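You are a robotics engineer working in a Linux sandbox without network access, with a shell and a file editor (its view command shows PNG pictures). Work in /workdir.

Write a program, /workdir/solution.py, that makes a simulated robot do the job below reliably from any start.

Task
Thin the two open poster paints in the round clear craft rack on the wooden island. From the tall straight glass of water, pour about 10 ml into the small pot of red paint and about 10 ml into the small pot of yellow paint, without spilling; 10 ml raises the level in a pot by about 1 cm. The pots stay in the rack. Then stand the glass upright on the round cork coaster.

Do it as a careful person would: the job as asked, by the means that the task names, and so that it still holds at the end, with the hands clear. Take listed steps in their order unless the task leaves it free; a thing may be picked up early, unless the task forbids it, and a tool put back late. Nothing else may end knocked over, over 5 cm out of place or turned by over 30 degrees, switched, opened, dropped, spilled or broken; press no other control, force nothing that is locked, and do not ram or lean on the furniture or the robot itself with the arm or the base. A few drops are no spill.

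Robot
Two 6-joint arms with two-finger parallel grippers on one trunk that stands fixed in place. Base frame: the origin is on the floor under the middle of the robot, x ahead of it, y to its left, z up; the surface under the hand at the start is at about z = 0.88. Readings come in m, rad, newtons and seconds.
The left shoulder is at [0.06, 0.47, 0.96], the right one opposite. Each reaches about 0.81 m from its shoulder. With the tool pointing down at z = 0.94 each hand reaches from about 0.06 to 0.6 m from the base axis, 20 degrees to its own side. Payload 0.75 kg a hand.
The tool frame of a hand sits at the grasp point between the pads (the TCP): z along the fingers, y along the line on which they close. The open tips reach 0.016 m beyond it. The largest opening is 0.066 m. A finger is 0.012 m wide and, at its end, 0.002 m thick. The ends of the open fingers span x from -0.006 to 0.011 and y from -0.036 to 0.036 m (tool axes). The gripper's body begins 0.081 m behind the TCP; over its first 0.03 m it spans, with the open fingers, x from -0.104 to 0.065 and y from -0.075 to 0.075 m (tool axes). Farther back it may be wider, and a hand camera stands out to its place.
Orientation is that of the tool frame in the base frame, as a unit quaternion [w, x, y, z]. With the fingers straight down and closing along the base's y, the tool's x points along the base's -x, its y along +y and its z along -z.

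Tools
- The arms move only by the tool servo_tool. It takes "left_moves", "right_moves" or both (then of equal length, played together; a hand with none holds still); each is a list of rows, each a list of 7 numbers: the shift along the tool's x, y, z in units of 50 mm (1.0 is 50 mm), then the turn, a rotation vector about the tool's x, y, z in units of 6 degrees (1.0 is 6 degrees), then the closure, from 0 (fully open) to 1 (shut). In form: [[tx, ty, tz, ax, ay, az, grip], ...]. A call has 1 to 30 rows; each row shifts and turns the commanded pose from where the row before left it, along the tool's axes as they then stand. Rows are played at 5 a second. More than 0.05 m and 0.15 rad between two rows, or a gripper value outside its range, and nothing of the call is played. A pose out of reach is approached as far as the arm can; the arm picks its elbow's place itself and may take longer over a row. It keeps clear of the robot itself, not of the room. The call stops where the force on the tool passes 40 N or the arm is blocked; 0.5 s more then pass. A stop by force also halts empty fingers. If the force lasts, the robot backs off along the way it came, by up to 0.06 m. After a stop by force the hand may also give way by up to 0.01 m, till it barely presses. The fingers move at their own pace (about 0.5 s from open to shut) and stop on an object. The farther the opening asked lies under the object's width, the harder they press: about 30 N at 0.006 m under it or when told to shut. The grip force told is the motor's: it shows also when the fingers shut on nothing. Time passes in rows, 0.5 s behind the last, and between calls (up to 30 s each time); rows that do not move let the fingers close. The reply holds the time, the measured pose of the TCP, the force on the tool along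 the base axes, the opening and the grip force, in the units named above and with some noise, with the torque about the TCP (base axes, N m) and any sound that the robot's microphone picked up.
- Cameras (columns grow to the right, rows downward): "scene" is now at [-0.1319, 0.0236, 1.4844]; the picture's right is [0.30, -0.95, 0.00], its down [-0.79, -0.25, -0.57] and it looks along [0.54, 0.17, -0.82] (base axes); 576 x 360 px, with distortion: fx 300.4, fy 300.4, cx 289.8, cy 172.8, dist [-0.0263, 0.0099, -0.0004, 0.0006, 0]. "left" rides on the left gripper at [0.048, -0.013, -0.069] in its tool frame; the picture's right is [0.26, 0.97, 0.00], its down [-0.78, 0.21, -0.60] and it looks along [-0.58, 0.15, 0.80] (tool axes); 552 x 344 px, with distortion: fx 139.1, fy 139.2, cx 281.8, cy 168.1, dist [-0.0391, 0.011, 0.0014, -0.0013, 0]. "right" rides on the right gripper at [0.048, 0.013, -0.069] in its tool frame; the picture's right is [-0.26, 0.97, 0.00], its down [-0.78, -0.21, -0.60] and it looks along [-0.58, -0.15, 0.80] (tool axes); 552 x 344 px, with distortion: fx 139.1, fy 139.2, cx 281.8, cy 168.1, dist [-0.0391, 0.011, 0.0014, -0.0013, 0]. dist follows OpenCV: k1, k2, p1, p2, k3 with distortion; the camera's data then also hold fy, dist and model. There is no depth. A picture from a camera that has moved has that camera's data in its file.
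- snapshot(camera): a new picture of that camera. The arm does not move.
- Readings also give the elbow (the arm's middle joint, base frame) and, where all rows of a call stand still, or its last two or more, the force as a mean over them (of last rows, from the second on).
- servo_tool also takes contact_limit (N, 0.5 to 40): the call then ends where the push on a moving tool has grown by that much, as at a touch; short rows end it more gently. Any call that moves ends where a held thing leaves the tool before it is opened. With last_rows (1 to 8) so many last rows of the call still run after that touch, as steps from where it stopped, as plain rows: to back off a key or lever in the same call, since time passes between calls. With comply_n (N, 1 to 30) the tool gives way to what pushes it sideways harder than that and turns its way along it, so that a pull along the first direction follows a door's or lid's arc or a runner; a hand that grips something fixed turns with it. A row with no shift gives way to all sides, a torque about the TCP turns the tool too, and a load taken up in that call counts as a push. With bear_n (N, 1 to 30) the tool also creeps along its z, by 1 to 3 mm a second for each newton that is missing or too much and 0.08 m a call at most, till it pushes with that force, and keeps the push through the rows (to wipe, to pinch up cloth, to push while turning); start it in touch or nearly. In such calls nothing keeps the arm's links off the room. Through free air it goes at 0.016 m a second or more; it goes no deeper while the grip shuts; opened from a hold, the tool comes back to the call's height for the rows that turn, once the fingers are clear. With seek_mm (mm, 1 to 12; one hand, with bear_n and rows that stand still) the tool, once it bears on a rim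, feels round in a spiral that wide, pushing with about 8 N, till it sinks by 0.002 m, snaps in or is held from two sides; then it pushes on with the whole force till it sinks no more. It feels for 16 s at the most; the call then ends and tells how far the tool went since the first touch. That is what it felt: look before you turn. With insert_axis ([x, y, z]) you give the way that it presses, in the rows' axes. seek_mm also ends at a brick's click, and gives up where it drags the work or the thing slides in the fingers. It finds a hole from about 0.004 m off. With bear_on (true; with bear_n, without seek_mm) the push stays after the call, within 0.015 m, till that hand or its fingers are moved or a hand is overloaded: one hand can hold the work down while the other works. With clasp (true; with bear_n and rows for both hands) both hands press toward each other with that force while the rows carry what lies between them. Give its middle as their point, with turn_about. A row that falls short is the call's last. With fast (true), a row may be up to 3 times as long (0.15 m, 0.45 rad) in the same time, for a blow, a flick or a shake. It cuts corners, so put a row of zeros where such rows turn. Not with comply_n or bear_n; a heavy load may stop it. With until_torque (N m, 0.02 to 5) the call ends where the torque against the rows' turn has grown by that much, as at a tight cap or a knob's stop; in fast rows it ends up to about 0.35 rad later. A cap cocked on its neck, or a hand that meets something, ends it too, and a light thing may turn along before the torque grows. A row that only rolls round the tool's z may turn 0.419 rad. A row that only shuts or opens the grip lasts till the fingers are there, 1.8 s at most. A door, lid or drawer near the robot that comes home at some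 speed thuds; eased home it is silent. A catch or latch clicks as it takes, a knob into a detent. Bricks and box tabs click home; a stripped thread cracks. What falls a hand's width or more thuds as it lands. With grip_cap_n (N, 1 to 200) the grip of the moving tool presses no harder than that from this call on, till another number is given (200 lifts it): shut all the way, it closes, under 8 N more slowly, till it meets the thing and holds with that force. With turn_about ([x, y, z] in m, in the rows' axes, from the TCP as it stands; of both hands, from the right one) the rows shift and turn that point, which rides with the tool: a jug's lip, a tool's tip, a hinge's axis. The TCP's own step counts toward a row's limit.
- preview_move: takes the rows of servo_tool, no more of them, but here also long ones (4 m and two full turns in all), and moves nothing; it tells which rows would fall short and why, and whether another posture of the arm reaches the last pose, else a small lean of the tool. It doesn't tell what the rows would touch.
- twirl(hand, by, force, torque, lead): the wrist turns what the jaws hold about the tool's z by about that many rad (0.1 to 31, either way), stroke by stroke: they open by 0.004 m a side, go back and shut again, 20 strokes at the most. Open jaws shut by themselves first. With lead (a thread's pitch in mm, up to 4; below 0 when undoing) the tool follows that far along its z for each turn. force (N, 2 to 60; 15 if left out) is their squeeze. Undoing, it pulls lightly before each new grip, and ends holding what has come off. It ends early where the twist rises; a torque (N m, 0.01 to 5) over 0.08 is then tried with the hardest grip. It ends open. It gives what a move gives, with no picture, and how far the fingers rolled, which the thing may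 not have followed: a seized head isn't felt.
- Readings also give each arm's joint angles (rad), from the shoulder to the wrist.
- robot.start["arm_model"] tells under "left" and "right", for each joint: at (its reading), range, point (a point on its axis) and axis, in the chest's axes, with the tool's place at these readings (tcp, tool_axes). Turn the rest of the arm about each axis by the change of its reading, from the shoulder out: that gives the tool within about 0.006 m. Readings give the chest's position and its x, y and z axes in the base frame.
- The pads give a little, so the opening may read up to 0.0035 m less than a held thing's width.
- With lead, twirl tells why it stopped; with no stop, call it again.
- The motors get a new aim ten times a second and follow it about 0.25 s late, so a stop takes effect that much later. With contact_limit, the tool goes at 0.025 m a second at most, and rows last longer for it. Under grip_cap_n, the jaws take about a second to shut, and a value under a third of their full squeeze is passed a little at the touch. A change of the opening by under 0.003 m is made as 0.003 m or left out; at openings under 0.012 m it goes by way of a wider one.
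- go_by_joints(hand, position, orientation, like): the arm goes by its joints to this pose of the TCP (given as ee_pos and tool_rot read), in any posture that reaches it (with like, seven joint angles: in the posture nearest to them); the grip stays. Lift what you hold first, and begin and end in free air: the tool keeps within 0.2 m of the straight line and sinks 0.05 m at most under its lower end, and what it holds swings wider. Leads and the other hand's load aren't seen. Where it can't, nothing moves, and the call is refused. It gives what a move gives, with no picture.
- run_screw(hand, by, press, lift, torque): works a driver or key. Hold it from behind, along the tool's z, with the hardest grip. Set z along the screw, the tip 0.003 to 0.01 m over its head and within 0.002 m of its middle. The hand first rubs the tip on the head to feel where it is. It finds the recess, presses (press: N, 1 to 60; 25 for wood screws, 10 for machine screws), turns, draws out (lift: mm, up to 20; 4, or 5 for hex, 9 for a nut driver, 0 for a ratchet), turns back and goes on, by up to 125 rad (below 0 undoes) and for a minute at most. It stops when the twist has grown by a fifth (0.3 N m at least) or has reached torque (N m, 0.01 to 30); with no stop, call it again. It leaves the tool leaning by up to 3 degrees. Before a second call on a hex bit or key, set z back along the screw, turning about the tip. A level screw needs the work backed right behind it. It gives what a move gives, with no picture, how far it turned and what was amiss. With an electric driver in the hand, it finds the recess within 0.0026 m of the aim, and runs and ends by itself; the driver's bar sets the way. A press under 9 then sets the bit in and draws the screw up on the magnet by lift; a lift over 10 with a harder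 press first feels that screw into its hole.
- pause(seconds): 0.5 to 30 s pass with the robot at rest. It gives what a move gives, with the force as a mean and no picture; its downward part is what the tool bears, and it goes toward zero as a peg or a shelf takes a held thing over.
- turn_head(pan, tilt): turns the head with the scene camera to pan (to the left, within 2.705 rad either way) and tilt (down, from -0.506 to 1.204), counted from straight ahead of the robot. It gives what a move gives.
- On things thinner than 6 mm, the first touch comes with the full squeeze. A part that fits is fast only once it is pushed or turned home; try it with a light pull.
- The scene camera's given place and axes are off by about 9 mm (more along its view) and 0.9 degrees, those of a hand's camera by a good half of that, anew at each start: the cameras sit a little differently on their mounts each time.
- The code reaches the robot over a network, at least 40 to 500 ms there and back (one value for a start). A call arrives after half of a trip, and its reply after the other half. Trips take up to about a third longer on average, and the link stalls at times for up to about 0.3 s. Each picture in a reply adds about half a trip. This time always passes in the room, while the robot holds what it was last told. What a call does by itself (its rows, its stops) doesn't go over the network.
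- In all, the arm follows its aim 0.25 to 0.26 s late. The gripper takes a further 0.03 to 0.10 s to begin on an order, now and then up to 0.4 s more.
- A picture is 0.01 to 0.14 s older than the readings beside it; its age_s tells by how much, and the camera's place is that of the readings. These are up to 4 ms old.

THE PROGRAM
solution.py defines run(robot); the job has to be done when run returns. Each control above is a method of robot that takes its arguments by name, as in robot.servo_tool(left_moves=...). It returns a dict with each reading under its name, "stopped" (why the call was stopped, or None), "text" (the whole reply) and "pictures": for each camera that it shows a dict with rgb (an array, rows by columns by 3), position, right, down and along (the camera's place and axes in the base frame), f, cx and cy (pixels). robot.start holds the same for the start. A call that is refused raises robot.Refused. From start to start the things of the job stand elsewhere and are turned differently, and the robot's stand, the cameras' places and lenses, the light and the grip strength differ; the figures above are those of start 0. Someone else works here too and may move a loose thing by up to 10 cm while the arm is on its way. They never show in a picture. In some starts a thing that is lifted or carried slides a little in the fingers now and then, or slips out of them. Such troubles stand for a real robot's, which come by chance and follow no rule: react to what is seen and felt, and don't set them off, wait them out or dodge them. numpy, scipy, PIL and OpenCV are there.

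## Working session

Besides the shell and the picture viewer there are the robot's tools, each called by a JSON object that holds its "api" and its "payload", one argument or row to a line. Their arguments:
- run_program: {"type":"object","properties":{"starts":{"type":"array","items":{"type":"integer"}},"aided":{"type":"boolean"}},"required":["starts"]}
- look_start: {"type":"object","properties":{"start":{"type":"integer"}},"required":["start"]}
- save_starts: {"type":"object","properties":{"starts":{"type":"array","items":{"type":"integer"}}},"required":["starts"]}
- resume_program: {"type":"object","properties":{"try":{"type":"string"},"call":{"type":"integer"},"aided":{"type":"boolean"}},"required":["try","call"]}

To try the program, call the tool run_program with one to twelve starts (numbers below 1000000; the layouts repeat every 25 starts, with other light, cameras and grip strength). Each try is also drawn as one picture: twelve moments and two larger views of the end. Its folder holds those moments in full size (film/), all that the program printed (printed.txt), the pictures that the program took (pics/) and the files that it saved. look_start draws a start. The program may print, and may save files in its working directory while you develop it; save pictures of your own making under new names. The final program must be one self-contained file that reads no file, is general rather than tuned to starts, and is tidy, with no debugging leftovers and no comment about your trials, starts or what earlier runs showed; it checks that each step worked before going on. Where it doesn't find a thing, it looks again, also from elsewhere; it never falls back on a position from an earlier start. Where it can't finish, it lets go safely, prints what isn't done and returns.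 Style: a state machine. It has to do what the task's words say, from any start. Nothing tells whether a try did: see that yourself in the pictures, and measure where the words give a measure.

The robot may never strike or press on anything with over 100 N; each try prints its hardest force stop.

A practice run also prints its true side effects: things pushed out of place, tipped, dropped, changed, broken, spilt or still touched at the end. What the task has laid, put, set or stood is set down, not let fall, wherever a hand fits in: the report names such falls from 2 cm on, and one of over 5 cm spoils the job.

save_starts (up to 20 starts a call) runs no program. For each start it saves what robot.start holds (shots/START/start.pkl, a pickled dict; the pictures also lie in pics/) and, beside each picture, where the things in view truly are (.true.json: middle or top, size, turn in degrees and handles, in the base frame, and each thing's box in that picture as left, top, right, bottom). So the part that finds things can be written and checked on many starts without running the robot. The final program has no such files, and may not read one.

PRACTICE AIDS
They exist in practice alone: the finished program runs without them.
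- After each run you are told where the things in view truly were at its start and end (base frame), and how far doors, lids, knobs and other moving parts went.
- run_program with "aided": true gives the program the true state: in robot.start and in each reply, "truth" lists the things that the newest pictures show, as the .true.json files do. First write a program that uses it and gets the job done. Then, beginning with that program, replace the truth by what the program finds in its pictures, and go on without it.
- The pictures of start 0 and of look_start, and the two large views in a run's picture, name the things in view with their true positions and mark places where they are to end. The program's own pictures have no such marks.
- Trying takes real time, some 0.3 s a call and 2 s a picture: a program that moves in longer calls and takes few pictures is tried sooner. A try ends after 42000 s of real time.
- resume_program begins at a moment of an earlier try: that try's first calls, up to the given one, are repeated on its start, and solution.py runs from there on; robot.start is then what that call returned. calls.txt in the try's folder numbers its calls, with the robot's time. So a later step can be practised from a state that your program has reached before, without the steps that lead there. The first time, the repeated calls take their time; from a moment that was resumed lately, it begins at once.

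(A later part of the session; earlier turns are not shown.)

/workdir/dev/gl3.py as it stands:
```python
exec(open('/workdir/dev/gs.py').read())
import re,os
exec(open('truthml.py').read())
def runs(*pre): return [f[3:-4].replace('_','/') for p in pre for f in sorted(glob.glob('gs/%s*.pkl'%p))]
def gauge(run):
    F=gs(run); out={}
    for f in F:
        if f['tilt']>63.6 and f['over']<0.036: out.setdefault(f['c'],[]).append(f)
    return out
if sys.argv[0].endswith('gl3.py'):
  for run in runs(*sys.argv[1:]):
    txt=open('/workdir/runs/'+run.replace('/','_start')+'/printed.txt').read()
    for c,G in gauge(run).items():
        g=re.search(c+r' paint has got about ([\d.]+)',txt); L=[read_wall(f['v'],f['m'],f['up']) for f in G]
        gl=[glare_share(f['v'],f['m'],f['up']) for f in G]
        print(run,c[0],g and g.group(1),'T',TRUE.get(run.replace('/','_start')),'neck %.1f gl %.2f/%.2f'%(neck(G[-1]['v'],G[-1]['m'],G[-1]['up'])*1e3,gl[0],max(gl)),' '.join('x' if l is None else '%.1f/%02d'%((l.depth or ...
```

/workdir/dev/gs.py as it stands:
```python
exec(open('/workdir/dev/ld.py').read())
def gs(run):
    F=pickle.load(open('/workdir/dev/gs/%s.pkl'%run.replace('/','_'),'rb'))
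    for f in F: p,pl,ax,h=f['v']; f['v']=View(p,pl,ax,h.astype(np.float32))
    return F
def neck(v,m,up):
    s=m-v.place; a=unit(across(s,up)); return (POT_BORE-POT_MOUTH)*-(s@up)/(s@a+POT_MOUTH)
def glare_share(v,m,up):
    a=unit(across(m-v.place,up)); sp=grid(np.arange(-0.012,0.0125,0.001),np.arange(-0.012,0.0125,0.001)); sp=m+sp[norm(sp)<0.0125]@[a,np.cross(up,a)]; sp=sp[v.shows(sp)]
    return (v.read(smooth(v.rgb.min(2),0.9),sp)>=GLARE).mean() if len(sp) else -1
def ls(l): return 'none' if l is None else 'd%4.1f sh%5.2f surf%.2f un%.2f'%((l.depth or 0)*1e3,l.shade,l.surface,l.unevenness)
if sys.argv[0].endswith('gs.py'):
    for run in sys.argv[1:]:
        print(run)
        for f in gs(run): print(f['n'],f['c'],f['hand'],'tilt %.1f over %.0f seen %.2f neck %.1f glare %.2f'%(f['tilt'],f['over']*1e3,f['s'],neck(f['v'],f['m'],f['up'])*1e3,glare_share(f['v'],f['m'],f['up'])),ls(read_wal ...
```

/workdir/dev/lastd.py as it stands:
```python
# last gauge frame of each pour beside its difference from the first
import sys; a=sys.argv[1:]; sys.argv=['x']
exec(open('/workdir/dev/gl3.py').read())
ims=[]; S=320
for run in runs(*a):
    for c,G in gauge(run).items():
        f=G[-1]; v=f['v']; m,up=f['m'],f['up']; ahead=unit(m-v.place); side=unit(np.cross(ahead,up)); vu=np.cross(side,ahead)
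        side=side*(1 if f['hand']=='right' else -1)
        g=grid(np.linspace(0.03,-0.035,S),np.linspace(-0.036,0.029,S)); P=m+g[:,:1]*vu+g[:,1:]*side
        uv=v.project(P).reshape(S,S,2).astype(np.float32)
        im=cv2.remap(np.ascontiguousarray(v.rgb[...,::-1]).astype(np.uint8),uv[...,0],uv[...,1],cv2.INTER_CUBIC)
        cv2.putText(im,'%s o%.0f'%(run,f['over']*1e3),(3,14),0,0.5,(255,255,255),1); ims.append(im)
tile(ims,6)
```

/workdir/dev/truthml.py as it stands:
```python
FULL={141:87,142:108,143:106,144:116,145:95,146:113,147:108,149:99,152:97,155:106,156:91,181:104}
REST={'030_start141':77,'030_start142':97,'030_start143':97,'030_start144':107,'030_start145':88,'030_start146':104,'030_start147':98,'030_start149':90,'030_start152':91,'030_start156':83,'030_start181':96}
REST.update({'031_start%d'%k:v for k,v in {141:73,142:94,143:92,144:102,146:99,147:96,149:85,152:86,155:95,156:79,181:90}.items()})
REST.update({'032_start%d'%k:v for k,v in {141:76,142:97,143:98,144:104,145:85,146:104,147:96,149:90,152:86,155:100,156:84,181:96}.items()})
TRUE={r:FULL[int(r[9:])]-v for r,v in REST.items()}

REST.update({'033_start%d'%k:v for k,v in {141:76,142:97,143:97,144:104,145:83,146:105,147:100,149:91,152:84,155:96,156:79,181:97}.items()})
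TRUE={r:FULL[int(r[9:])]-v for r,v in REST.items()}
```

{"api": "run_program", "payload": {
  "starts": [246,247,248,249,250,251,252,253,254,255,256,257]
}}

```text
start 246: the program ran to its end; ended at 1108 s after 622 calls; force stops 0; side effects: none; picture: runs/058_start246/film.png
truly, at the start (base frame, m): tall glass middle [0.494, -0.047, 0.955], turned -68.0 degrees; poster paint pot middle [0.328, 0.208, 0.92], turned -90.0 degrees; poster paint pot middle [0.343, 0.07, 0.92], turned -90.0 degrees; coaster middle [0.499, -0.172, 0.883], turned 44.0 degrees; paint pot lid middle [0.319, 0.113, 0.951], turned -90.0 degrees; wooden craft stick middle [0.393, 0.077, 0.983], turned -90.0 degrees; glue cap middle [0.42, 0.17, 1.029], turned -90.0 degrees; paint pot lid middle [0.312, 0.16, 0.951], turned -90.0 degrees; wooden craft stick middle [0.404, 0.076, 0.983], turned -90.0 degrees; paint pot lid middle [0.361, 0.13, 0.951], turned -90.0 degrees; wooden craft stick middle [0.415, 0.075, 0.984], turned -90.0 degrees; glue cap middle [0.45, 0.131, 1.023], turned -90.0 degrees; wooden craft stick middle [0.426, 0.075, 0.984], turned -90.0 degrees; glue cap middle [0.414, 0.238, 1.029], turned -90.0 degrees; art brush middle [0.415, 0.033, 0.967], turned -90.0 degrees; poster paint pot middle [0.319, 0.113, 0.92], turned -90.0 degrees
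truly, at the end (base frame, m): tall glass middle [0.502, -0.172, 0.961], turned -122.0 degrees; poster paint pot middle [0.328, 0.208, 0.92], turned -90.0 degrees; poster paint pot middle [0.343, 0.07, 0.92], turned -90.0 degrees; coaster middle [0.499, -0.172, 0.883], turned 44.0 degrees; glue cap middle [0.414, 0.238, 1.029], turned -90.0 degrees; paint pot lid middle [0.35, 0.41, 0.886], turned -90.0 degrees; paint pot lid middle [0.35, 0.35, 0.886], turned -90.0 degrees; glue cap middle [0.42, 0.17, 1.029], turned -90.0 degrees; craft glue bottle middle [0.414, 0.238, 0.954], turned -90.0 degrees; glue cap middle [0.45, 0.131, 1.023], turned -90.0 degrees; tacky glue bottle middle [0.42, 0.17, 0.956], turned -90.0 degrees; paint pot lid middle [0.312, 0.16, 0.951], turned -90.0 degrees
truly, parts that move: craft turntable turns from 0 (shut) to 360 (open) degrees: -0 at the start, -0 to -0 on the way, -0 at the end
pour: the lip is no longer over the red pot
aim: the glass slid in the fingers
take: the left arm was stopped: stopped in row 9 (left hand): the held thing left the tool; the commanded pose is now the measured one
recover: the glass is not in the fingers
The red paint has got about 10.1 ml.
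The glass slid in the fingers and is put back.
The glass slid in the fingers and is put back.
The glass slid in the fingers and is put back.
The yellow paint has got about 9.2 ml.
Both paints are thinned; the glass is on the coaster.

start 247: the program ran to its end; ended at 434 s after 252 calls; force stops 0; side effects: none; picture: runs/058_start247/film.png
truly, at the start (base frame, m): tall glass middle [0.309, -0.003, 0.955], turned 34.0 degrees; poster paint pot middle [0.241, 0.258, 0.92], turned -90.0 degrees; poster paint pot middle [0.256, 0.12, 0.92], turned -90.0 degrees; coaster middle [0.402, -0.189, 0.883], turned 122.0 degrees; wooden craft stick middle [0.306, 0.127, 0.983], turned -90.0 degrees; wooden craft stick middle [0.317, 0.126, 0.983], turned -90.0 degrees; glue cap middle [0.333, 0.22, 1.029], turned -90.0 degrees; glue cap middle [0.363, 0.181, 1.023], turned -90.0 degrees; wooden craft stick middle [0.328, 0.125, 0.984], turned -90.0 degrees; wooden craft stick middle [0.339, 0.125, 0.984], turned -90.0 degrees; art brush middle [0.328, 0.083, 0.967], turned -90.0 degrees; paint pot lid middle [0.232, 0.163, 0.951], turned -90.0 degrees; paint pot lid middle [0.273, 0.18, 0.951], turned -90.0 degrees; paint pot lid middle [0.225, 0.21, 0.951], turned -90.0 degrees; glue cap middle [0.327, 0.288, 1.029], turned -90.0 degrees; green pencil middle [0.373, 0.143, 0.971], turned -90.0 degrees
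truly, at the end (base frame, m): tall glass middle [0.398, -0.186, 0.961], turned -68.0 degrees; poster paint pot middle [0.241, 0.258, 0.92], turned -90.0 degrees; poster paint pot middle [0.256, 0.12, 0.92], turned -90.0 degrees; coaster middle [0.402, -0.189, 0.883], turned 122.0 degrees; glue cap middle [0.327, 0.288, 1.029], turned -90.0 degrees; glue cap middle [0.333, 0.22, 1.029], turned -90.0 degrees; craft glue bottle middle [0.327, 0.288, 0.954], turned -90.0 degrees; paint pot lid middle [0.35, 0.46, 0.886], turned -90.0 degrees; paint pot lid middle [0.35, 0.4, 0.886], turned -90.0 degrees; glue cap middle [0.363, 0.181, 1.023], turned -90.0 degrees; tacky glue bottle middle [0.333, 0.22, 0.956], turned -90.0 degrees; paint pot lid middle [0.225, 0.21, 0.951], turned -90.0 degrees; paper glue bottle middle [0.363, 0.181, 0.953], turned -90.0 degrees; paint pot lid middle [0.273, 0.18, 0.951], turned -90.0 degrees; craft turntable middle [0.347, 0.194, 0.928], turned to -0.0 degrees (shut 0.0, open 360.0); green pencil middle [0.373, 0.143, 0.971], turned -90.0 degrees
truly, parts that move: craft turntable turns from 0 (shut) to 360 (open) degrees: -0 at the start, -0 to -0 on the way, -0 at the end
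The red paint has got about 10.8 ml.
aim: the glass slid in the fingers
pour: the lip is no longer over the yellow pot
aim: the glass slid in the fingers
The yellow paint has got about 10.4 ml.
Both paints are thinned; the glass is on the coaster.

start 248: the program ran to its end; ended at 345 s after 193 calls; force stops 0; side effects: none; picture: runs/058_start248/film.png
truly, at the start (base frame, m): tall glass middle [0.404, -0.263, 0.955], turned 72.0 degrees; poster paint pot middle [0.283, 0.058, 0.92], turned -90.0 degrees; poster paint pot middle [0.298, -0.08, 0.92], turned -90.0 degrees; coaster middle [0.549, -0.272, 0.883], turned -169.0 degrees; art brush middle [0.37, -0.117, 0.967], turned -90.0 degrees; wooden craft stick middle [0.359, -0.074, 0.983], turned -90.0 degrees; wooden craft stick middle [0.37, -0.075, 0.984], turned -90.0 degrees; wooden craft stick middle [0.348, -0.073, 0.983], turned -90.0 degrees; wooden craft stick middle [0.381, -0.075, 0.984], turned -90.0 degrees; green pencil middle [0.415, -0.057, 0.971], turned -90.0 degrees; green pencil middle [0.429, -0.062, 0.968], turned -90.0 degrees; glue cap middle [0.405, -0.019, 1.023], turned -90.0 degrees; paint pot lid middle [0.3, 0.26, 0.886], turned -90.0 degrees; paint pot lid middle [0.274, -0.037, 0.951], turned -90.0 degrees; paint pot lid middle [0.315, -0.02, 0.951], turned -90.0 degrees; glue cap middle [0.375, 0.02, 1.029], turned -90.0 degrees
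truly, at the end (base frame, m): tall glass middle [0.545, -0.265, 0.961], turned 128.0 degrees; poster paint pot middle [0.284, 0.059, 0.92], turned -90.0 degrees; poster paint pot middle [0.3, -0.078, 0.92], turned -89.0 degrees; coaster middle [0.549, -0.272, 0.883], turned -169.0 degrees; paint pot lid middle [0.3, 0.26, 0.886], turned -90.0 degrees; glue cap middle [0.371, 0.088, 1.029], turned -90.0 degrees; art brush middle [0.373, -0.116, 0.967], turned -91.0 degrees
truly, parts that move: craft turntable turns from 0 (shut) to 360 (open) degrees: -0 at the start, -0.6 to 2.7 on the way, -0.5 at the end
take: the glass may have been moved
The red paint has got about 9.0 ml.
read_level: the level in the yellow pot does not show
The yellow paint has got about 10.2 ml.
Both paints are thinned; the glass is on the coaster.

start 249: the program ran to its end; ended at 551 s after 273 calls; force stops 0; side effects: none; picture: runs/058_start249/film.png
truly, at the start (base frame, m): tall glass middle [0.441, -0.027, 0.955], turned 92.0 degrees; poster paint pot middle [0.486, 0.269, 0.92], turned -82.0 degrees; poster paint pot middle [0.474, 0.12, 0.92], turned -90.0 degrees; coaster middle [0.469, -0.15, 0.883], turned 43.0 degrees; paint pot lid middle [0.443, 0.21, 0.951], turned -90.0 degrees; paint pot lid middle [0.45, 0.163, 0.951], turned -90.0 degrees; poster paint pot middle [0.443, 0.21, 0.92], turned -90.0 degrees; paint pot lid middle [0.492, 0.18, 0.951], turned -90.0 degrees; poster paint pot middle [0.45, 0.163, 0.92], turned -90.0 degrees; glue cap middle [0.551, 0.22, 1.029], turned -90.0 degrees; glue cap middle [0.545, 0.288, 1.029], turned -90.0 degrees; wooden craft stick middle [0.524, 0.127, 0.983], turned -90.0 degrees; wooden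 craft stick middle [0.535, 0.126, 0.983], turned -90.0 degrees; poster paint pot middle [0.492, 0.18, 0.92], turned -90.0 degrees; wooden craft stick middle [0.546, 0.125, 0.984], turned -90.0 degrees; glue cap middle [0.581, 0.181, 1.023], turned -90.0 degrees
truly, at the end (base frame, m): tall glass middle [0.467, -0.145, 0.961], turned 88.0 degrees; poster paint pot middle [0.486, 0.269, 0.92], turned -82.0 degrees; poster paint pot middle [0.474, 0.12, 0.92], turned -90.0 degrees; coaster middle [0.469, -0.15, 0.883], turned 43.0 degrees; glue cap middle [0.545, 0.288, 1.029], turned -90.0 degrees; paint pot lid middle [0.35, 0.46, 0.886], turned -90.0 degrees; paint pot lid middle [0.35, 0.4, 0.886], turned -90.0 degrees; glue cap middle [0.551, 0.22, 1.029], turned -90.0 degrees; paint pot lid middle [0.443, 0.21, 0.951], turned -90.0 degrees; craft glue bottle middle [0.545, 0.288, 0.954], turned -90.0 degrees; poster paint pot middle [0.443, 0.21, 0.92], turned -90.0 degrees; glue cap middle [0.581, 0.181, 1.023], turned -90.0 degrees; paint pot lid middle [0.492, 0.18, 0.951], turned -90.0 degrees; tacky glue bottle middle [0.551, 0.22, 0.956], turned -90.0 degrees; paint pot lid middle [0.45, 0.163, 0.951], turned -90.0 degrees
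truly, parts that move: craft turntable turns from 0 (shut) to 360 (open) degrees: -0 at the start, -0 to -0 on the way, -0 at the end
The red paint has got about 10.0 ml.
aim: the glass slid in the fingers
The yellow paint has got about 9.3 ml.
Both paints are thinned; the glass is on the coaster.

start 250: the program ran to its end; ended at 602 s after 318 calls; force stops 0; side effects: none; picture: runs/058_start250/film.png
truly, at the start (base frame, m): tall glass middle [0.393, -0.059, 0.955], turned 12.0 degrees; poster paint pot middle [0.328, 0.258, 0.92], turned -90.0 degrees; poster paint pot middle [0.343, 0.12, 0.92], turned -90.0 degrees; coaster middle [0.522, -0.134, 0.883], turned 153.0 degrees; glue cap middle [0.42, 0.22, 1.029], turned -90.0 degrees; glue cap middle [0.414, 0.288, 1.029], turned -90.0 degrees; paint pot lid middle [0.312, 0.21, 0.951], turned -90.0 degrees; glue cap middle [0.45, 0.181, 1.023], turned -90.0 degrees; paint pot lid middle [0.319, 0.163, 0.951], turned -90.0 degrees; wooden craft stick middle [0.393, 0.127, 0.983], turned -90.0 degrees; paint pot lid middle [0.36, 0.18, 0.951], turned -90.0 degrees; wooden craft stick middle [0.404, 0.126, 0.983], turned -90.0 degrees; wooden craft stick middle [0.415, 0.125, 0.984], turned -90.0 degrees; wooden craft stick middle [0.426, 0.125, 0.984], turned -90.0 degrees; poster paint pot middle [0.312, 0.21, 0.92], turned -90.0 degrees; tacky glue bottle middle [0.42, 0.22, 0.956], turned -90.0 degrees
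truly, at the end (base frame, m): tall glass middle [0.518, -0.138, 0.961], turned -34.0 degrees; poster paint pot middle [0.329, 0.26, 0.92], turned -91.0 degrees; poster paint pot middle [0.341, 0.122, 0.92], turned -91.0 degrees; coaster middle [0.522, -0.134, 0.883], turned 153.0 degrees; glue cap middle [0.416, 0.288, 1.029], turned -91.0 degrees; glue cap middle [0.42, 0.22, 1.029], turned -91.0 degrees; paint pot lid middle [0.35, 0.46, 0.886], turned -90.0 degrees; craft glue bottle middle [0.416, 0.288, 0.954], turned -91.0 degrees; paint pot lid middle [0.35, 0.4, 0.886], turned -90.0 degrees; glue cap middle [0.45, 0.18, 1.023], turned -91.0 degrees; paint pot lid middle [0.312, 0.213, 0.951], turned -91.0 degrees; tacky glue bottle middle [0.42, 0.22, 0.956], turned -91.0 degrees; paint pot lid middle [0.36, 0.181, 0.951], turned -91.0 degrees; poster paint pot middle [0.312, 0.213, 0.92], turned -91.0 degrees; paint pot lid middle [0.318, 0.165, 0.951], turned -91.0 degrees; paper glue bottle middle [0.45, 0.18, 0.953], turned -91.0 degrees
truly, parts that move: craft turntable turns from 0 (shut) to 360 (open) degrees: -0 at the start, -1.1 to -0 on the way, -1.1 at the end
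aim: the glass slid in the fingers
pour: the lip is no longer over the red pot
aim: the glass slid in the fingers
aim: the left arm fell short of its aim
The red paint has got about 9.8 ml.
The glass slid in the fingers and is put back.
The yellow paint has got about 9.8 ml.
Both paints are thinned; the glass is on the coaster.

start 251: the program ran to its end; ended at 420 s after 218 calls; force stops 0; side effects: none; picture: runs/058_start251/film.png
truly, at the start (base frame, m): tall glass middle [0.435, -0.085, 0.955], turned 63.0 degrees; poster paint pot middle [0.328, 0.208, 0.92], turned -90.0 degrees; poster paint pot middle [0.343, 0.07, 0.92], turned -90.0 degrees; coaster middle [0.617, -0.213, 0.883], turned -10.0 degrees; paint pot lid middle [0.319, 0.113, 0.951], turned -90.0 degrees; wooden craft stick middle [0.393, 0.077, 0.983], turned -90.0 degrees; glue cap middle [0.42, 0.17, 1.029], turned -90.0 degrees; paint pot lid middle [0.312, 0.16, 0.951], turned -90.0 degrees; wooden craft stick middle [0.404, 0.076, 0.983], turned -90.0 degrees; paint pot lid middle [0.361, 0.13, 0.951], turned -90.0 degrees; wooden craft stick middle [0.415, 0.075, 0.984], turned -90.0 degrees; glue cap middle [0.45, 0.131, 1.023], turned -90.0 degrees; wooden craft stick middle [0.426, 0.075, 0.984], turned -90.0 degrees; glue cap middle [0.414, 0.238, 1.029], turned -90.0 degrees; art brush middle [0.415, 0.033, 0.967], turned -90.0 degrees; poster paint pot middle [0.319, 0.113, 0.92], turned -90.0 degrees
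truly, at the end (base frame, m): tall glass middle [0.618, -0.215, 0.961], turned 22.0 degrees; poster paint pot middle [0.328, 0.208, 0.92], turned -90.0 degrees; poster paint pot middle [0.343, 0.07, 0.92], turned -90.0 degrees; coaster middle [0.617, -0.213, 0.883], turned -10.0 degrees; glue cap middle [0.414, 0.238, 1.029], turned -90.0 degrees; paint pot lid middle [0.4, 0.41, 0.886], turned -90.0 degrees; glue cap middle [0.42, 0.17, 1.029], turned -90.0 degrees; paint pot lid middle [0.4, 0.35, 0.886], turned -90.0 degrees; craft glue bottle middle [0.414, 0.238, 0.954], turned -90.0 degrees; glue cap middle [0.45, 0.131, 1.023], turned -90.0 degrees; tacky glue bottle middle [0.42, 0.17, 0.956], turned -90.0 degrees; paint pot lid middle [0.312, 0.16, 0.951], turned -90.0 degrees
truly, parts that move: craft turntable turns from 0 (shut) to 360 (open) degrees: -0 at the start, -0 to -0 on the way, -0 at the end
The red paint has got about 9.0 ml.
The yellow paint has got about 10.6 ml.
Both paints are thinned; the glass is on the coaster.

start 252: the program ran to its end; ended at 312 s after 158 calls; force stops 0; side effects: highball tipped; spilled 82 ml or g; highball is still touched; highball was dropped, not set down; something was spilt; picture: runs/058_start252/film.png
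truly, at the start (base frame, m): tall glass middle [0.389, 0.021, 0.955], turned -131.0 degrees; poster paint pot middle [0.414, 0.268, 0.92], turned 80.0 degrees; poster paint pot middle [0.412, 0.12, 0.92], turned -90.0 degrees; coaster middle [0.584, -0.081, 0.883], turned -68.0 degrees; paint pot lid middle [0.381, 0.21, 0.951], turned -90.0 degrees; paint pot lid middle [0.388, 0.163, 0.951], turned -90.0 degrees; glue cap middle [0.489, 0.22, 1.029], turned -90.0 degrees; paint pot lid middle [0.429, 0.18, 0.951], turned -90.0 degrees; glue cap middle [0.483, 0.288, 1.029], turned -90.0 degrees; wooden craft stick middle [0.462, 0.127, 0.983], turned -90.0 degrees; wooden craft stick middle [0.473, 0.126, 0.983], turned -90.0 degrees; poster paint pot middle [0.381, 0.21, 0.92], turned -90.0 degrees; poster paint pot middle [0.388, 0.163, 0.92], turned -90.0 degrees; glue cap middle [0.519, 0.181, 1.023], turned -90.0 degrees; wooden craft stick middle [0.484, 0.125, 0.984], turned -90.0 degrees; wooden craft stick middle [0.495, 0.125, 0.984], turned -90.0 degrees
truly, at the end (base frame, m): tall glass middle [0.187, 0.009, 0.125], turned 140.0 degrees; poster paint pot middle [0.414, 0.268, 0.92], turned 80.0 degrees; poster paint pot middle [0.412, 0.12, 0.92], turned -90.0 degrees; coaster middle [0.584, -0.081, 0.883], turned -68.0 degrees; glue cap middle [0.483, 0.288, 1.029], turned -90.0 degrees; glue cap middle [0.489, 0.22, 1.029], turned -90.0 degrees; paint pot lid middle [0.45, 0.46, 0.886], turned -90.0 degrees; paint pot lid middle [0.45, 0.4, 0.886], turned -90.0 degrees; craft glue bottle middle [0.483, 0.288, 0.954], turned -90.0 degrees; paint pot lid middle [0.381, 0.21, 0.951], turned -90.0 degrees; glue cap middle [0.519, 0.181, 1.023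], turned -90.0 degrees; tacky glue bottle middle [0.489, 0.22, 0.956], turned -90.0 degrees; paint pot lid middle [0.429, 0.18, 0.951], turned -90.0 degrees; poster paint pot middle [0.381, 0.21, 0.92], turned -90.0 degrees; paint pot lid middle [0.388, 0.163, 0.951], turned -90.0 degrees; wooden craft stick middle [0.462, 0.127, 0.983], turned -90.0 degrees
truly, parts that move: craft turntable turns from 0 (shut) to 360 (open) degrees: -0 at the start, -0 to -0 on the way, -0 at the end
The red paint has got about 9.0 ml.
aim: the right arm was stopped: stopped in row 14 (right hand): the held thing left the tool; the commanded pose is now the measured one
recover: the glass is not in the fingers
survey: the rack or the standing glass was not found
survey: the rack or the standing glass was not found
survey: the rack or the standing glass was not found
survey: the rack or the standing glass was not found
Not done: the yellow paint has not got about 10 ml; the glass is not on the coaster

start 253: the program ran to its end; ended at 1088 s after 539 calls; force stops 0; side effects: none; picture: runs/058_start253/film.png
truly, at the start (base frame, m): tall glass middle [0.454, -0.276, 0.955], turned -28.0 degrees; poster paint pot middle [0.378, 0.137, 0.92], turned -90.0 degrees; poster paint pot middle [0.393, -0.001, 0.92], turned -90.0 degrees; coaster middle [0.664, -0.212, 0.883], turned 24.0 degrees; paint pot lid middle [0.362, 0.089, 0.951], turned -90.0 degrees; paint pot lid middle [0.369, 0.042, 0.951], turned -90.0 degrees; glue cap middle [0.47, 0.099, 1.029], turned -90.0 degrees; paint pot lid middle [0.411, 0.059, 0.951], turned -90.0 degrees; wooden craft stick middle [0.443, 0.006, 0.983], turned -90.0 degrees; glue cap middle [0.464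, 0.167, 1.029], turned -90.0 degrees; poster paint pot middle [0.362, 0.089, 0.92], turned -90.0 degrees; wooden craft stick middle [0.454, 0.005, 0.983], turned -90.0 degrees; poster paint pot middle [0.369, 0.042, 0.92], turned -90.0 degrees; wooden craft stick middle [0.465, 0.004, 0.984], turned -90.0 degrees; glue cap middle [0.5, 0.06, 1.023], turned -90.0 degrees; wooden craft stick middle [0.476, 0.004, 0.984], turned -90.0 degrees
truly, at the end (base frame, m): tall glass middle [0.666, -0.214, 0.961], turned -55.0 degrees; poster paint pot middle [0.378, 0.137, 0.92], turned -90.0 degrees; poster paint pot middle [0.393, -0.001, 0.92], turned -90.0 degrees; coaster middle [0.664, -0.212, 0.883], turned 24.0 degrees; paint pot lid middle [0.35, 0.41, 0.886], turned -90.0 degrees; paint pot lid middle [0.35, 0.35, 0.886], turned -90.0 degrees; glue cap middle [0.464, 0.167, 1.029], turned -90.0 degrees
truly, parts that move: craft turntable turns from 0 (shut) to 360 (open) degrees: -0 at the start, -0 to -0 on the way, -0 at the end
The glass slid in the fingers and is put back.
aim: the glass slid in the fingers
The glass slid in the fingers and is put back.
aim: the glass slid in the fingers
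stand_aside: the left arm fell short of its aim
stand_aside: the place for the glass is too near the table's edge
take: the left arm fell short of its aim
take: the glass may have been moved
The red paint has got about 9.2 ml.
The glass slid in the fingers and is put back.
The yellow paint has got about 9.2 ml.
Both paints are thinned; the glass is on the coaster.

start 254: the program ran to its end; ended at 275 s after 157 calls; force stops 0; side effects: none; picture: runs/058_start254/film.png
truly, at the start (base frame, m): tall glass middle [0.283, -0.252, 0.955], turned -48.0 degrees; poster paint pot middle [0.378, -0.017, 0.92], turned -90.0 degrees; poster paint pot middle [0.393, -0.155, 0.92], turned -90.0 degrees; coaster middle [0.536, -0.334, 0.883], turned -131.0 degrees; art brush middle [0.465, -0.192, 0.967], turned -90.0 degrees; wooden craft stick middle [0.443, -0.148, 0.983], turned -90.0 degrees; wooden craft stick middle [0.454, -0.149, 0.983], turned -90.0 degrees; wooden craft stick middle [0.465, -0.15, 0.984], turned -90.0 degrees; wooden craft stick middle [0.476, -0.15, 0.984], turned -90.0 degrees; paint pot lid middle [0.369, -0.112, 0.951], turned -90.0 degrees; paint pot lid middle [0.35, 0.26, 0.886], turned -90.0 degrees; poster paint pot middle [0.369, -0.112, 0.92], turned -90.0 degrees; paint pot lid middle [0.41, -0.095, 0.951], turned -90.0 degrees; green pencil middle [0.51, -0.132, 0.971], turned -90.0 degrees; glue cap middle [0.5, -0.094, 1.023], turned -90.0 degrees; green pencil middle [0.524, -0.137, 0.968], turned -90.0 degrees
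truly, at the end (base frame, m): tall glass middle [0.54, -0.331, 0.961], turned 48.0 degrees; poster paint pot middle [0.379, -0.016, 0.92], turned -91.0 degrees; poster paint pot middle [0.392, -0.154, 0.92], turned -91.0 degrees; coaster middle [0.539, -0.334, 0.883], turned -131.0 degrees; art brush middle [0.464, -0.192, 0.967], turned -91.0 degrees; paint pot lid middle [0.35, 0.26, 0.886], turned -90.0 degrees; wooden craft stick middle [0.442, -0.147, 0.982], turned -91.0 degrees; wooden craft stick middle [0.453, -0.149, 0.983], turned -91.0 degrees; wooden craft stick middle [0.464, -0.15, 0.984], turned -91.0 degrees; wooden craft stick middle [0.475, -0.151, 0.984], turned -91.0 degrees; paint pot lid middle [0.35, 0.2, 0.886], turned -90.0 degrees
truly, parts that move: craft turntable turns from 0 (shut) to 360 (open) degrees: -0 at the start, -0.5 to -0 on the way, -0.5 at the end
pour: the lip is no longer over the red pot
The red paint has got about 9.5 ml.
The yellow paint has got about 9.1 ml.
Both paints are thinned; the glass is on the coaster.

start 255: the program ran to its end; ended at 310 s after 175 calls; force stops 0; side effects: none; picture: runs/058_start255/film.png
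truly, at the start (base frame, m): tall glass middle [0.327, -0.089, 0.955], turned -71.0 degrees; poster paint pot middle [0.378, 0.169, 0.92], turned -90.0 degrees; poster paint pot middle [0.393, 0.031, 0.92], turned -90.0 degrees; coaster middle [0.586, -0.15, 0.883], turned -67.0 degrees; paint pot lid middle [0.369, 0.074, 0.951], turned -90.0 degrees; paint pot lid middle [0.362, 0.121, 0.951], turned -90.0 degrees; glue cap middle [0.47, 0.131, 1.029], turned -90.0 degrees; paint pot lid middle [0.411, 0.091, 0.951], turned -90.0 degrees; wooden craft stick middle [0.443, 0.038, 0.983], turned -90.0 degrees; wooden craft stick middle [0.454, 0.037, 0.983], turned -90.0 degrees; poster paint pot middle [0.369, 0.074, 0.92], turned -90.0 degrees; poster paint pot middle [0.362, 0.121, 0.92], turned -90.0 degrees; wooden craft stick middle [0.465, 0.036, 0.984], turned -90.0 degrees; glue cap middle [0.464, 0.199, 1.029], turned -90.0 degrees; glue cap middle [0.5, 0.092, 1.023], turned -90.0 degrees; wooden craft stick middle [0.476, 0.036, 0.984], turned -90.0 degrees
truly, at the end (base frame, m): tall glass middle [0.583, -0.148, 0.961], turned -124.0 degrees; poster paint pot middle [0.378, 0.169, 0.92], turned -90.0 degrees; poster paint pot middle [0.393, 0.031, 0.92], turned -90.0 degrees; coaster middle [0.586, -0.15, 0.883], turned -67.0 degrees; paint pot lid middle [0.35, 0.45, 0.886], turned -90.0 degrees; paint pot lid middle [0.35, 0.51, 0.886], turned -90.0 degrees; glue cap middle [0.464, 0.199, 1.029], turned -90.0 degrees; glue cap middle [0.47, 0.131, 1.029], turned -90.0 degrees; craft glue bottle middle [0.464, 0.199, 0.954], turned -90.0 degrees
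truly, parts that move: craft turntable turns from 0 (shut) to 360 (open) degrees: -0 at the start, -0 to -0 on the way, -0 at the end
The red paint has got about 10.0 ml.
The yellow paint has got about 9.0 ml.
Both paints are thinned; the glass is on the coaster.

start 256: the program ran to its end; ended at 423 s after 234 calls; force stops 0; side effects: none; picture: runs/058_start256/film.png
truly, at the start (base frame, m): tall glass middle [0.591, -0.107, 0.955], turned -136.0 degrees; poster paint pot middle [0.45, 0.158, 0.92], turned -90.0 degrees; poster paint pot middle [0.465, 0.02, 0.92], turned -90.0 degrees; coaster middle [0.546, -0.25, 0.883], turned 37.0 degrees; paint pot lid middle [0.434, 0.11, 0.951], turned -90.0 degrees; paint pot lid middle [0.441, 0.063, 0.951], turned -90.0 degrees; poster paint pot middle [0.434, 0.11, 0.92], turned -90.0 degrees; paint pot lid middle [0.482, 0.08, 0.951], turned -90.0 degrees; poster paint pot middle [0.441, 0.063, 0.92], turned -90.0 degrees; glue cap middle [0.542, 0.12, 1.029], turned -90.0 degrees; wooden craft stick middle [0.515, 0.027, 0.983], turned -90.0 degrees; glue cap middle [0.536, 0.188, 1.029], turned -90.0 degrees; wooden craft stick middle [0.526, 0.026, 0.983], turned -90.0 degrees; poster paint pot middle [0.482, 0.08, 0.92], turned -90.0 degrees; wooden craft stick middle [0.537, 0.025, 0.984], turned -90.0 degrees; glue cap middle [0.572, 0.081, 1.023], turned -90.0 degrees
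truly, at the end (base frame, m): tall glass middle [0.551, -0.251, 0.961], turned -119.0 degrees; poster paint pot middle [0.45, 0.159, 0.92], turned -90.0 degrees; poster paint pot middle [0.465, 0.021, 0.92], turned -90.0 degrees; coaster middle [0.546, -0.25, 0.883], turned 37.0 degrees; glue cap middle [0.537, 0.188, 1.029], turned -90.0 degrees; paint pot lid middle [0.5, 0.36, 0.886], turned -90.0 degrees; paint pot lid middle [0.5, 0.3, 0.886], turned -90.0 degrees
truly, parts that move: craft turntable turns from 0 (shut) to 360 (open) degrees: -0 at the start, -0 to -0 on the way, -0 at the end
stand_aside: the place for the glass is too near the table's edge
The red paint has got about 8.8 ml.
The yellow paint has got about 10.5 ml.
Both paints are thinned; the glass is on the coaster.

start 257: the program ran to its end; ended at 231 s after 124 calls; force stops 0; side effects: none; picture: runs/058_start257/film.png
truly, at the start (base frame, m): tall glass middle [0.475, -0.211, 0.955], turned -56.0 degrees; poster paint pot middle [0.378, 0.08, 0.92], turned -90.0 degrees; poster paint pot middle [0.393, -0.058, 0.92], turned -90.0 degrees; coaster middle [0.594, -0.267, 0.883], turned 170.0 degrees; art brush middle [0.465, -0.095, 0.967], turned -90.0 degrees; wooden craft stick middle [0.443, -0.051, 0.983], turned -90.0 degrees; paint pot lid middle [0.35, 0.41, 0.886], turned -90.0 degrees; wooden craft stick middle [0.454, -0.052, 0.983], turned -90.0 degrees; wooden craft stick middle [0.465, -0.053, 0.984], turned -90.0 degrees; paint pot lid middle [0.369, -0.015, 0.951], turned -90.0 degrees; wooden craft stick middle [0.476, -0.053, 0.984], turned -90.0 degrees; paint pot lid middle [0.35, 0.35, 0.886], turned -90.0 degrees; paint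 pot lid middle [0.41, 0.002, 0.951], turned -90.0 degrees; poster paint pot middle [0.369, -0.015, 0.92], turned -90.0 degrees; paint pot lid middle [0.362, 0.032, 0.951], turned -90.0 degrees; glue cap middle [0.5, 0.003, 1.023], turned -90.0 degrees
truly, at the end (base frame, m): tall glass middle [0.594, -0.267, 0.961], turned -10.0 degrees; poster paint pot middle [0.378, 0.08, 0.92], turned -90.0 degrees; poster paint pot middle [0.393, -0.058, 0.92], turned -90.0 degrees; coaster middle [0.594, -0.267, 0.883], turned 170.0 degrees; paint pot lid middle [0.35, 0.41, 0.886], turned -90.0 degrees; paint pot lid middle [0.35, 0.35, 0.886], turned -90.0 degrees; glue cap middle [0.464, 0.11, 1.029], turned -90.0 degrees
truly, parts that move: craft turntable turns from 0 (shut) to 360 (open) degrees: -0 at the start, -0 to -0 on the way, -0 at the end
The red paint has got about 9.5 ml.
The yellow paint has got about 9.2 ml.
Both paints are thinned; the glass is on the coaster.
```

```bash
cd /workdir/dev; python gset.py 058 2>&1 | tail -3; python gl3.py 058; python lastd.py 058; tail -40 ../runs/058_start252/calls.txt | cut -c1-220
```

```text
('058/255', 22)
('058/256', 23)
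('058/257', 26)
058/246 r 10.1 T None neck 2.6 gl 0.00/0.02 10.2/77 9.7/76 7.4/32 4.4/08 3.6/27 0.0/01
058/246 y 9.2 T None neck 2.7 gl 0.00/0.00 11.6/78 10.7/79 6.8/63 5.6/08 5.4/07 0.0/00
058/247 r 10.8 T None neck 2.4 gl 0.00/0.00 10.2/58 10.5/62 10.2/61 6.7/56 4.9/07 0.0/00
058/247 y 10.4 T None neck 3.1 gl 0.00/0.01 11.4/78 11.1/88 6.5/59 3.9/05 4.2/48 4.1/05
058/248 r 9.0 T None neck 2.3 gl 0.00/0.00 11.8/80 10.5/72 10.3/70 7.8/67 7.3/64 4.2/08
058/248 y 10.2 T None neck 2.6 gl 0.00/0.00 11.7/80 12.0/82 10.8/84 6.5/50 4.7/24 x
058/249 r 10.0 T None neck 2.6 gl 0.00/0.00 10.6/65 9.1/70 9.2/71 6.2/30 6.3/27 0.0/01
058/249 y 9.3 T None neck 2.8 gl 0.00/0.00 10.3/51 10.4/53 10.1/59 6.0/40 4.9/24 4.1/11
058/250 r 9.8 T None neck 2.5 gl 0.00/0.00 10.8/65 9.8/71 8.3/59 3.4/03 3.8/02 0.0/01
058/250 y 9.8 T None neck 3.3 gl 0.13/0.21 11.3/75 11.4/77 10.6/75 6.5/68 7.2/31 7.8/14
058/251 r 9.0 T None neck 2.6 gl 0.00/0.01 10.8/65 11.0/65 10.7/76 9.6/75 5.3/56 5.6/24
058/251 y 10.6 T None neck 2.9 gl 0.00/0.00 10.9/79 9.8/85 7.0/74 6.2/51 5.9/30 4.1/14
058/252 r 9.0 T None neck 3.2 gl 0.00/0.00 9.4/71 8.5/78 7.6/71 6.0/34 6.3/30 5.3/25
058/253 r 9.2 T None neck 3.1 gl 0.00/0.09 10.2/64 10.3/63 10.2/62 9.2/79 4.8/20 3.5/24
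058/253 y 9.2 T None neck 2.4 gl 0.00/0.00 10.4/73 9.9/68 10.1/72 8.5/62 6.6/11 5.0/06
058/254 r 9.5 T None neck 2.5 gl 0.00/0.00 3.9/42 5.3/55 4.4/48 4.8/44 5.9/36 4.6/17
058/254 y 9.1 T None neck 2.8 gl 0.00/0.02 12.7/93 10.5/84 11.4/35 9.7/85 9.8/86 4.4/36
058/255 r 10.0 T None neck 2.2 gl 0.00/0.00 10.8/64 10.8/64 9.9/66 5.6/51 3.4/26 3.2/12
058/255 y 9.0 T None neck 2.2 gl 0.00/0.00 10.3/32 10.7/66 7.0/49 5.4/41 4.0/42 4.5/33
058/256 r 8.8 T None neck 2.6 gl 0.00/0.00 10.7/64 10.6/64 10.0/73 6.5/65 4.7/47 5.5/28
058/256 y 10.5 T None neck 2.4 gl 0.00/0.00 11.0/75 11.2/77 11.3/76 11.1/76 10.0/77 0.0/01
058/257 r 9.5 T None neck 2.3 gl 0.00/0.01 10.7/60 10.4/59 10.2/67 7.6/61 5.5/39 3.6/00
058/257 y 9.2 T None neck 2.4 gl 0.00/0.00 12.2/84 12.0/83 10.5/82 5.1/21 3.5/03 3.7/01
119 269.6 s turn_head
120 269.9 s snapshot
121 272.0 s turn_head
122 272.3 s snapshot
123 274.3 s turn_head
124 274.6 s snapshot
125 276.5 s turn_head
126 276.8 s snapshot
127 278.7 s turn_head
128 279.0 s snapshot
129 280.7 s turn_head
130 281.0 s snapshot
131 283.1 s turn_head
132 283.4 s snapshot
133 285.4 s turn_head
134 285.7 s snapshot
135 287.6 s turn_head
136 287.9 s snapshot
137 289.7 s turn_head
138 290.1 s snapshot
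139 291.8 s turn_head
140 292.0 s snapshot
141 294.1 s turn_head
142 294.4 s snapshot
143 296.4 s turn_head
144 296.7 s snapshot
145 298.6 s turn_head
146 298.9 s snapshot
147 300.8 s turn_head
148 301.1 s snapshot
149 302.8 s turn_head
150 303.1 s snapshot
151 305.2 s turn_head
152 305.4 s snapshot
153 307.4 s turn_head
154 307.7 s snapshot
155 309.6 s turn_head
156 309.9 s snapshot
157 311.8 s turn_head
158 312.1 s snapshot
```

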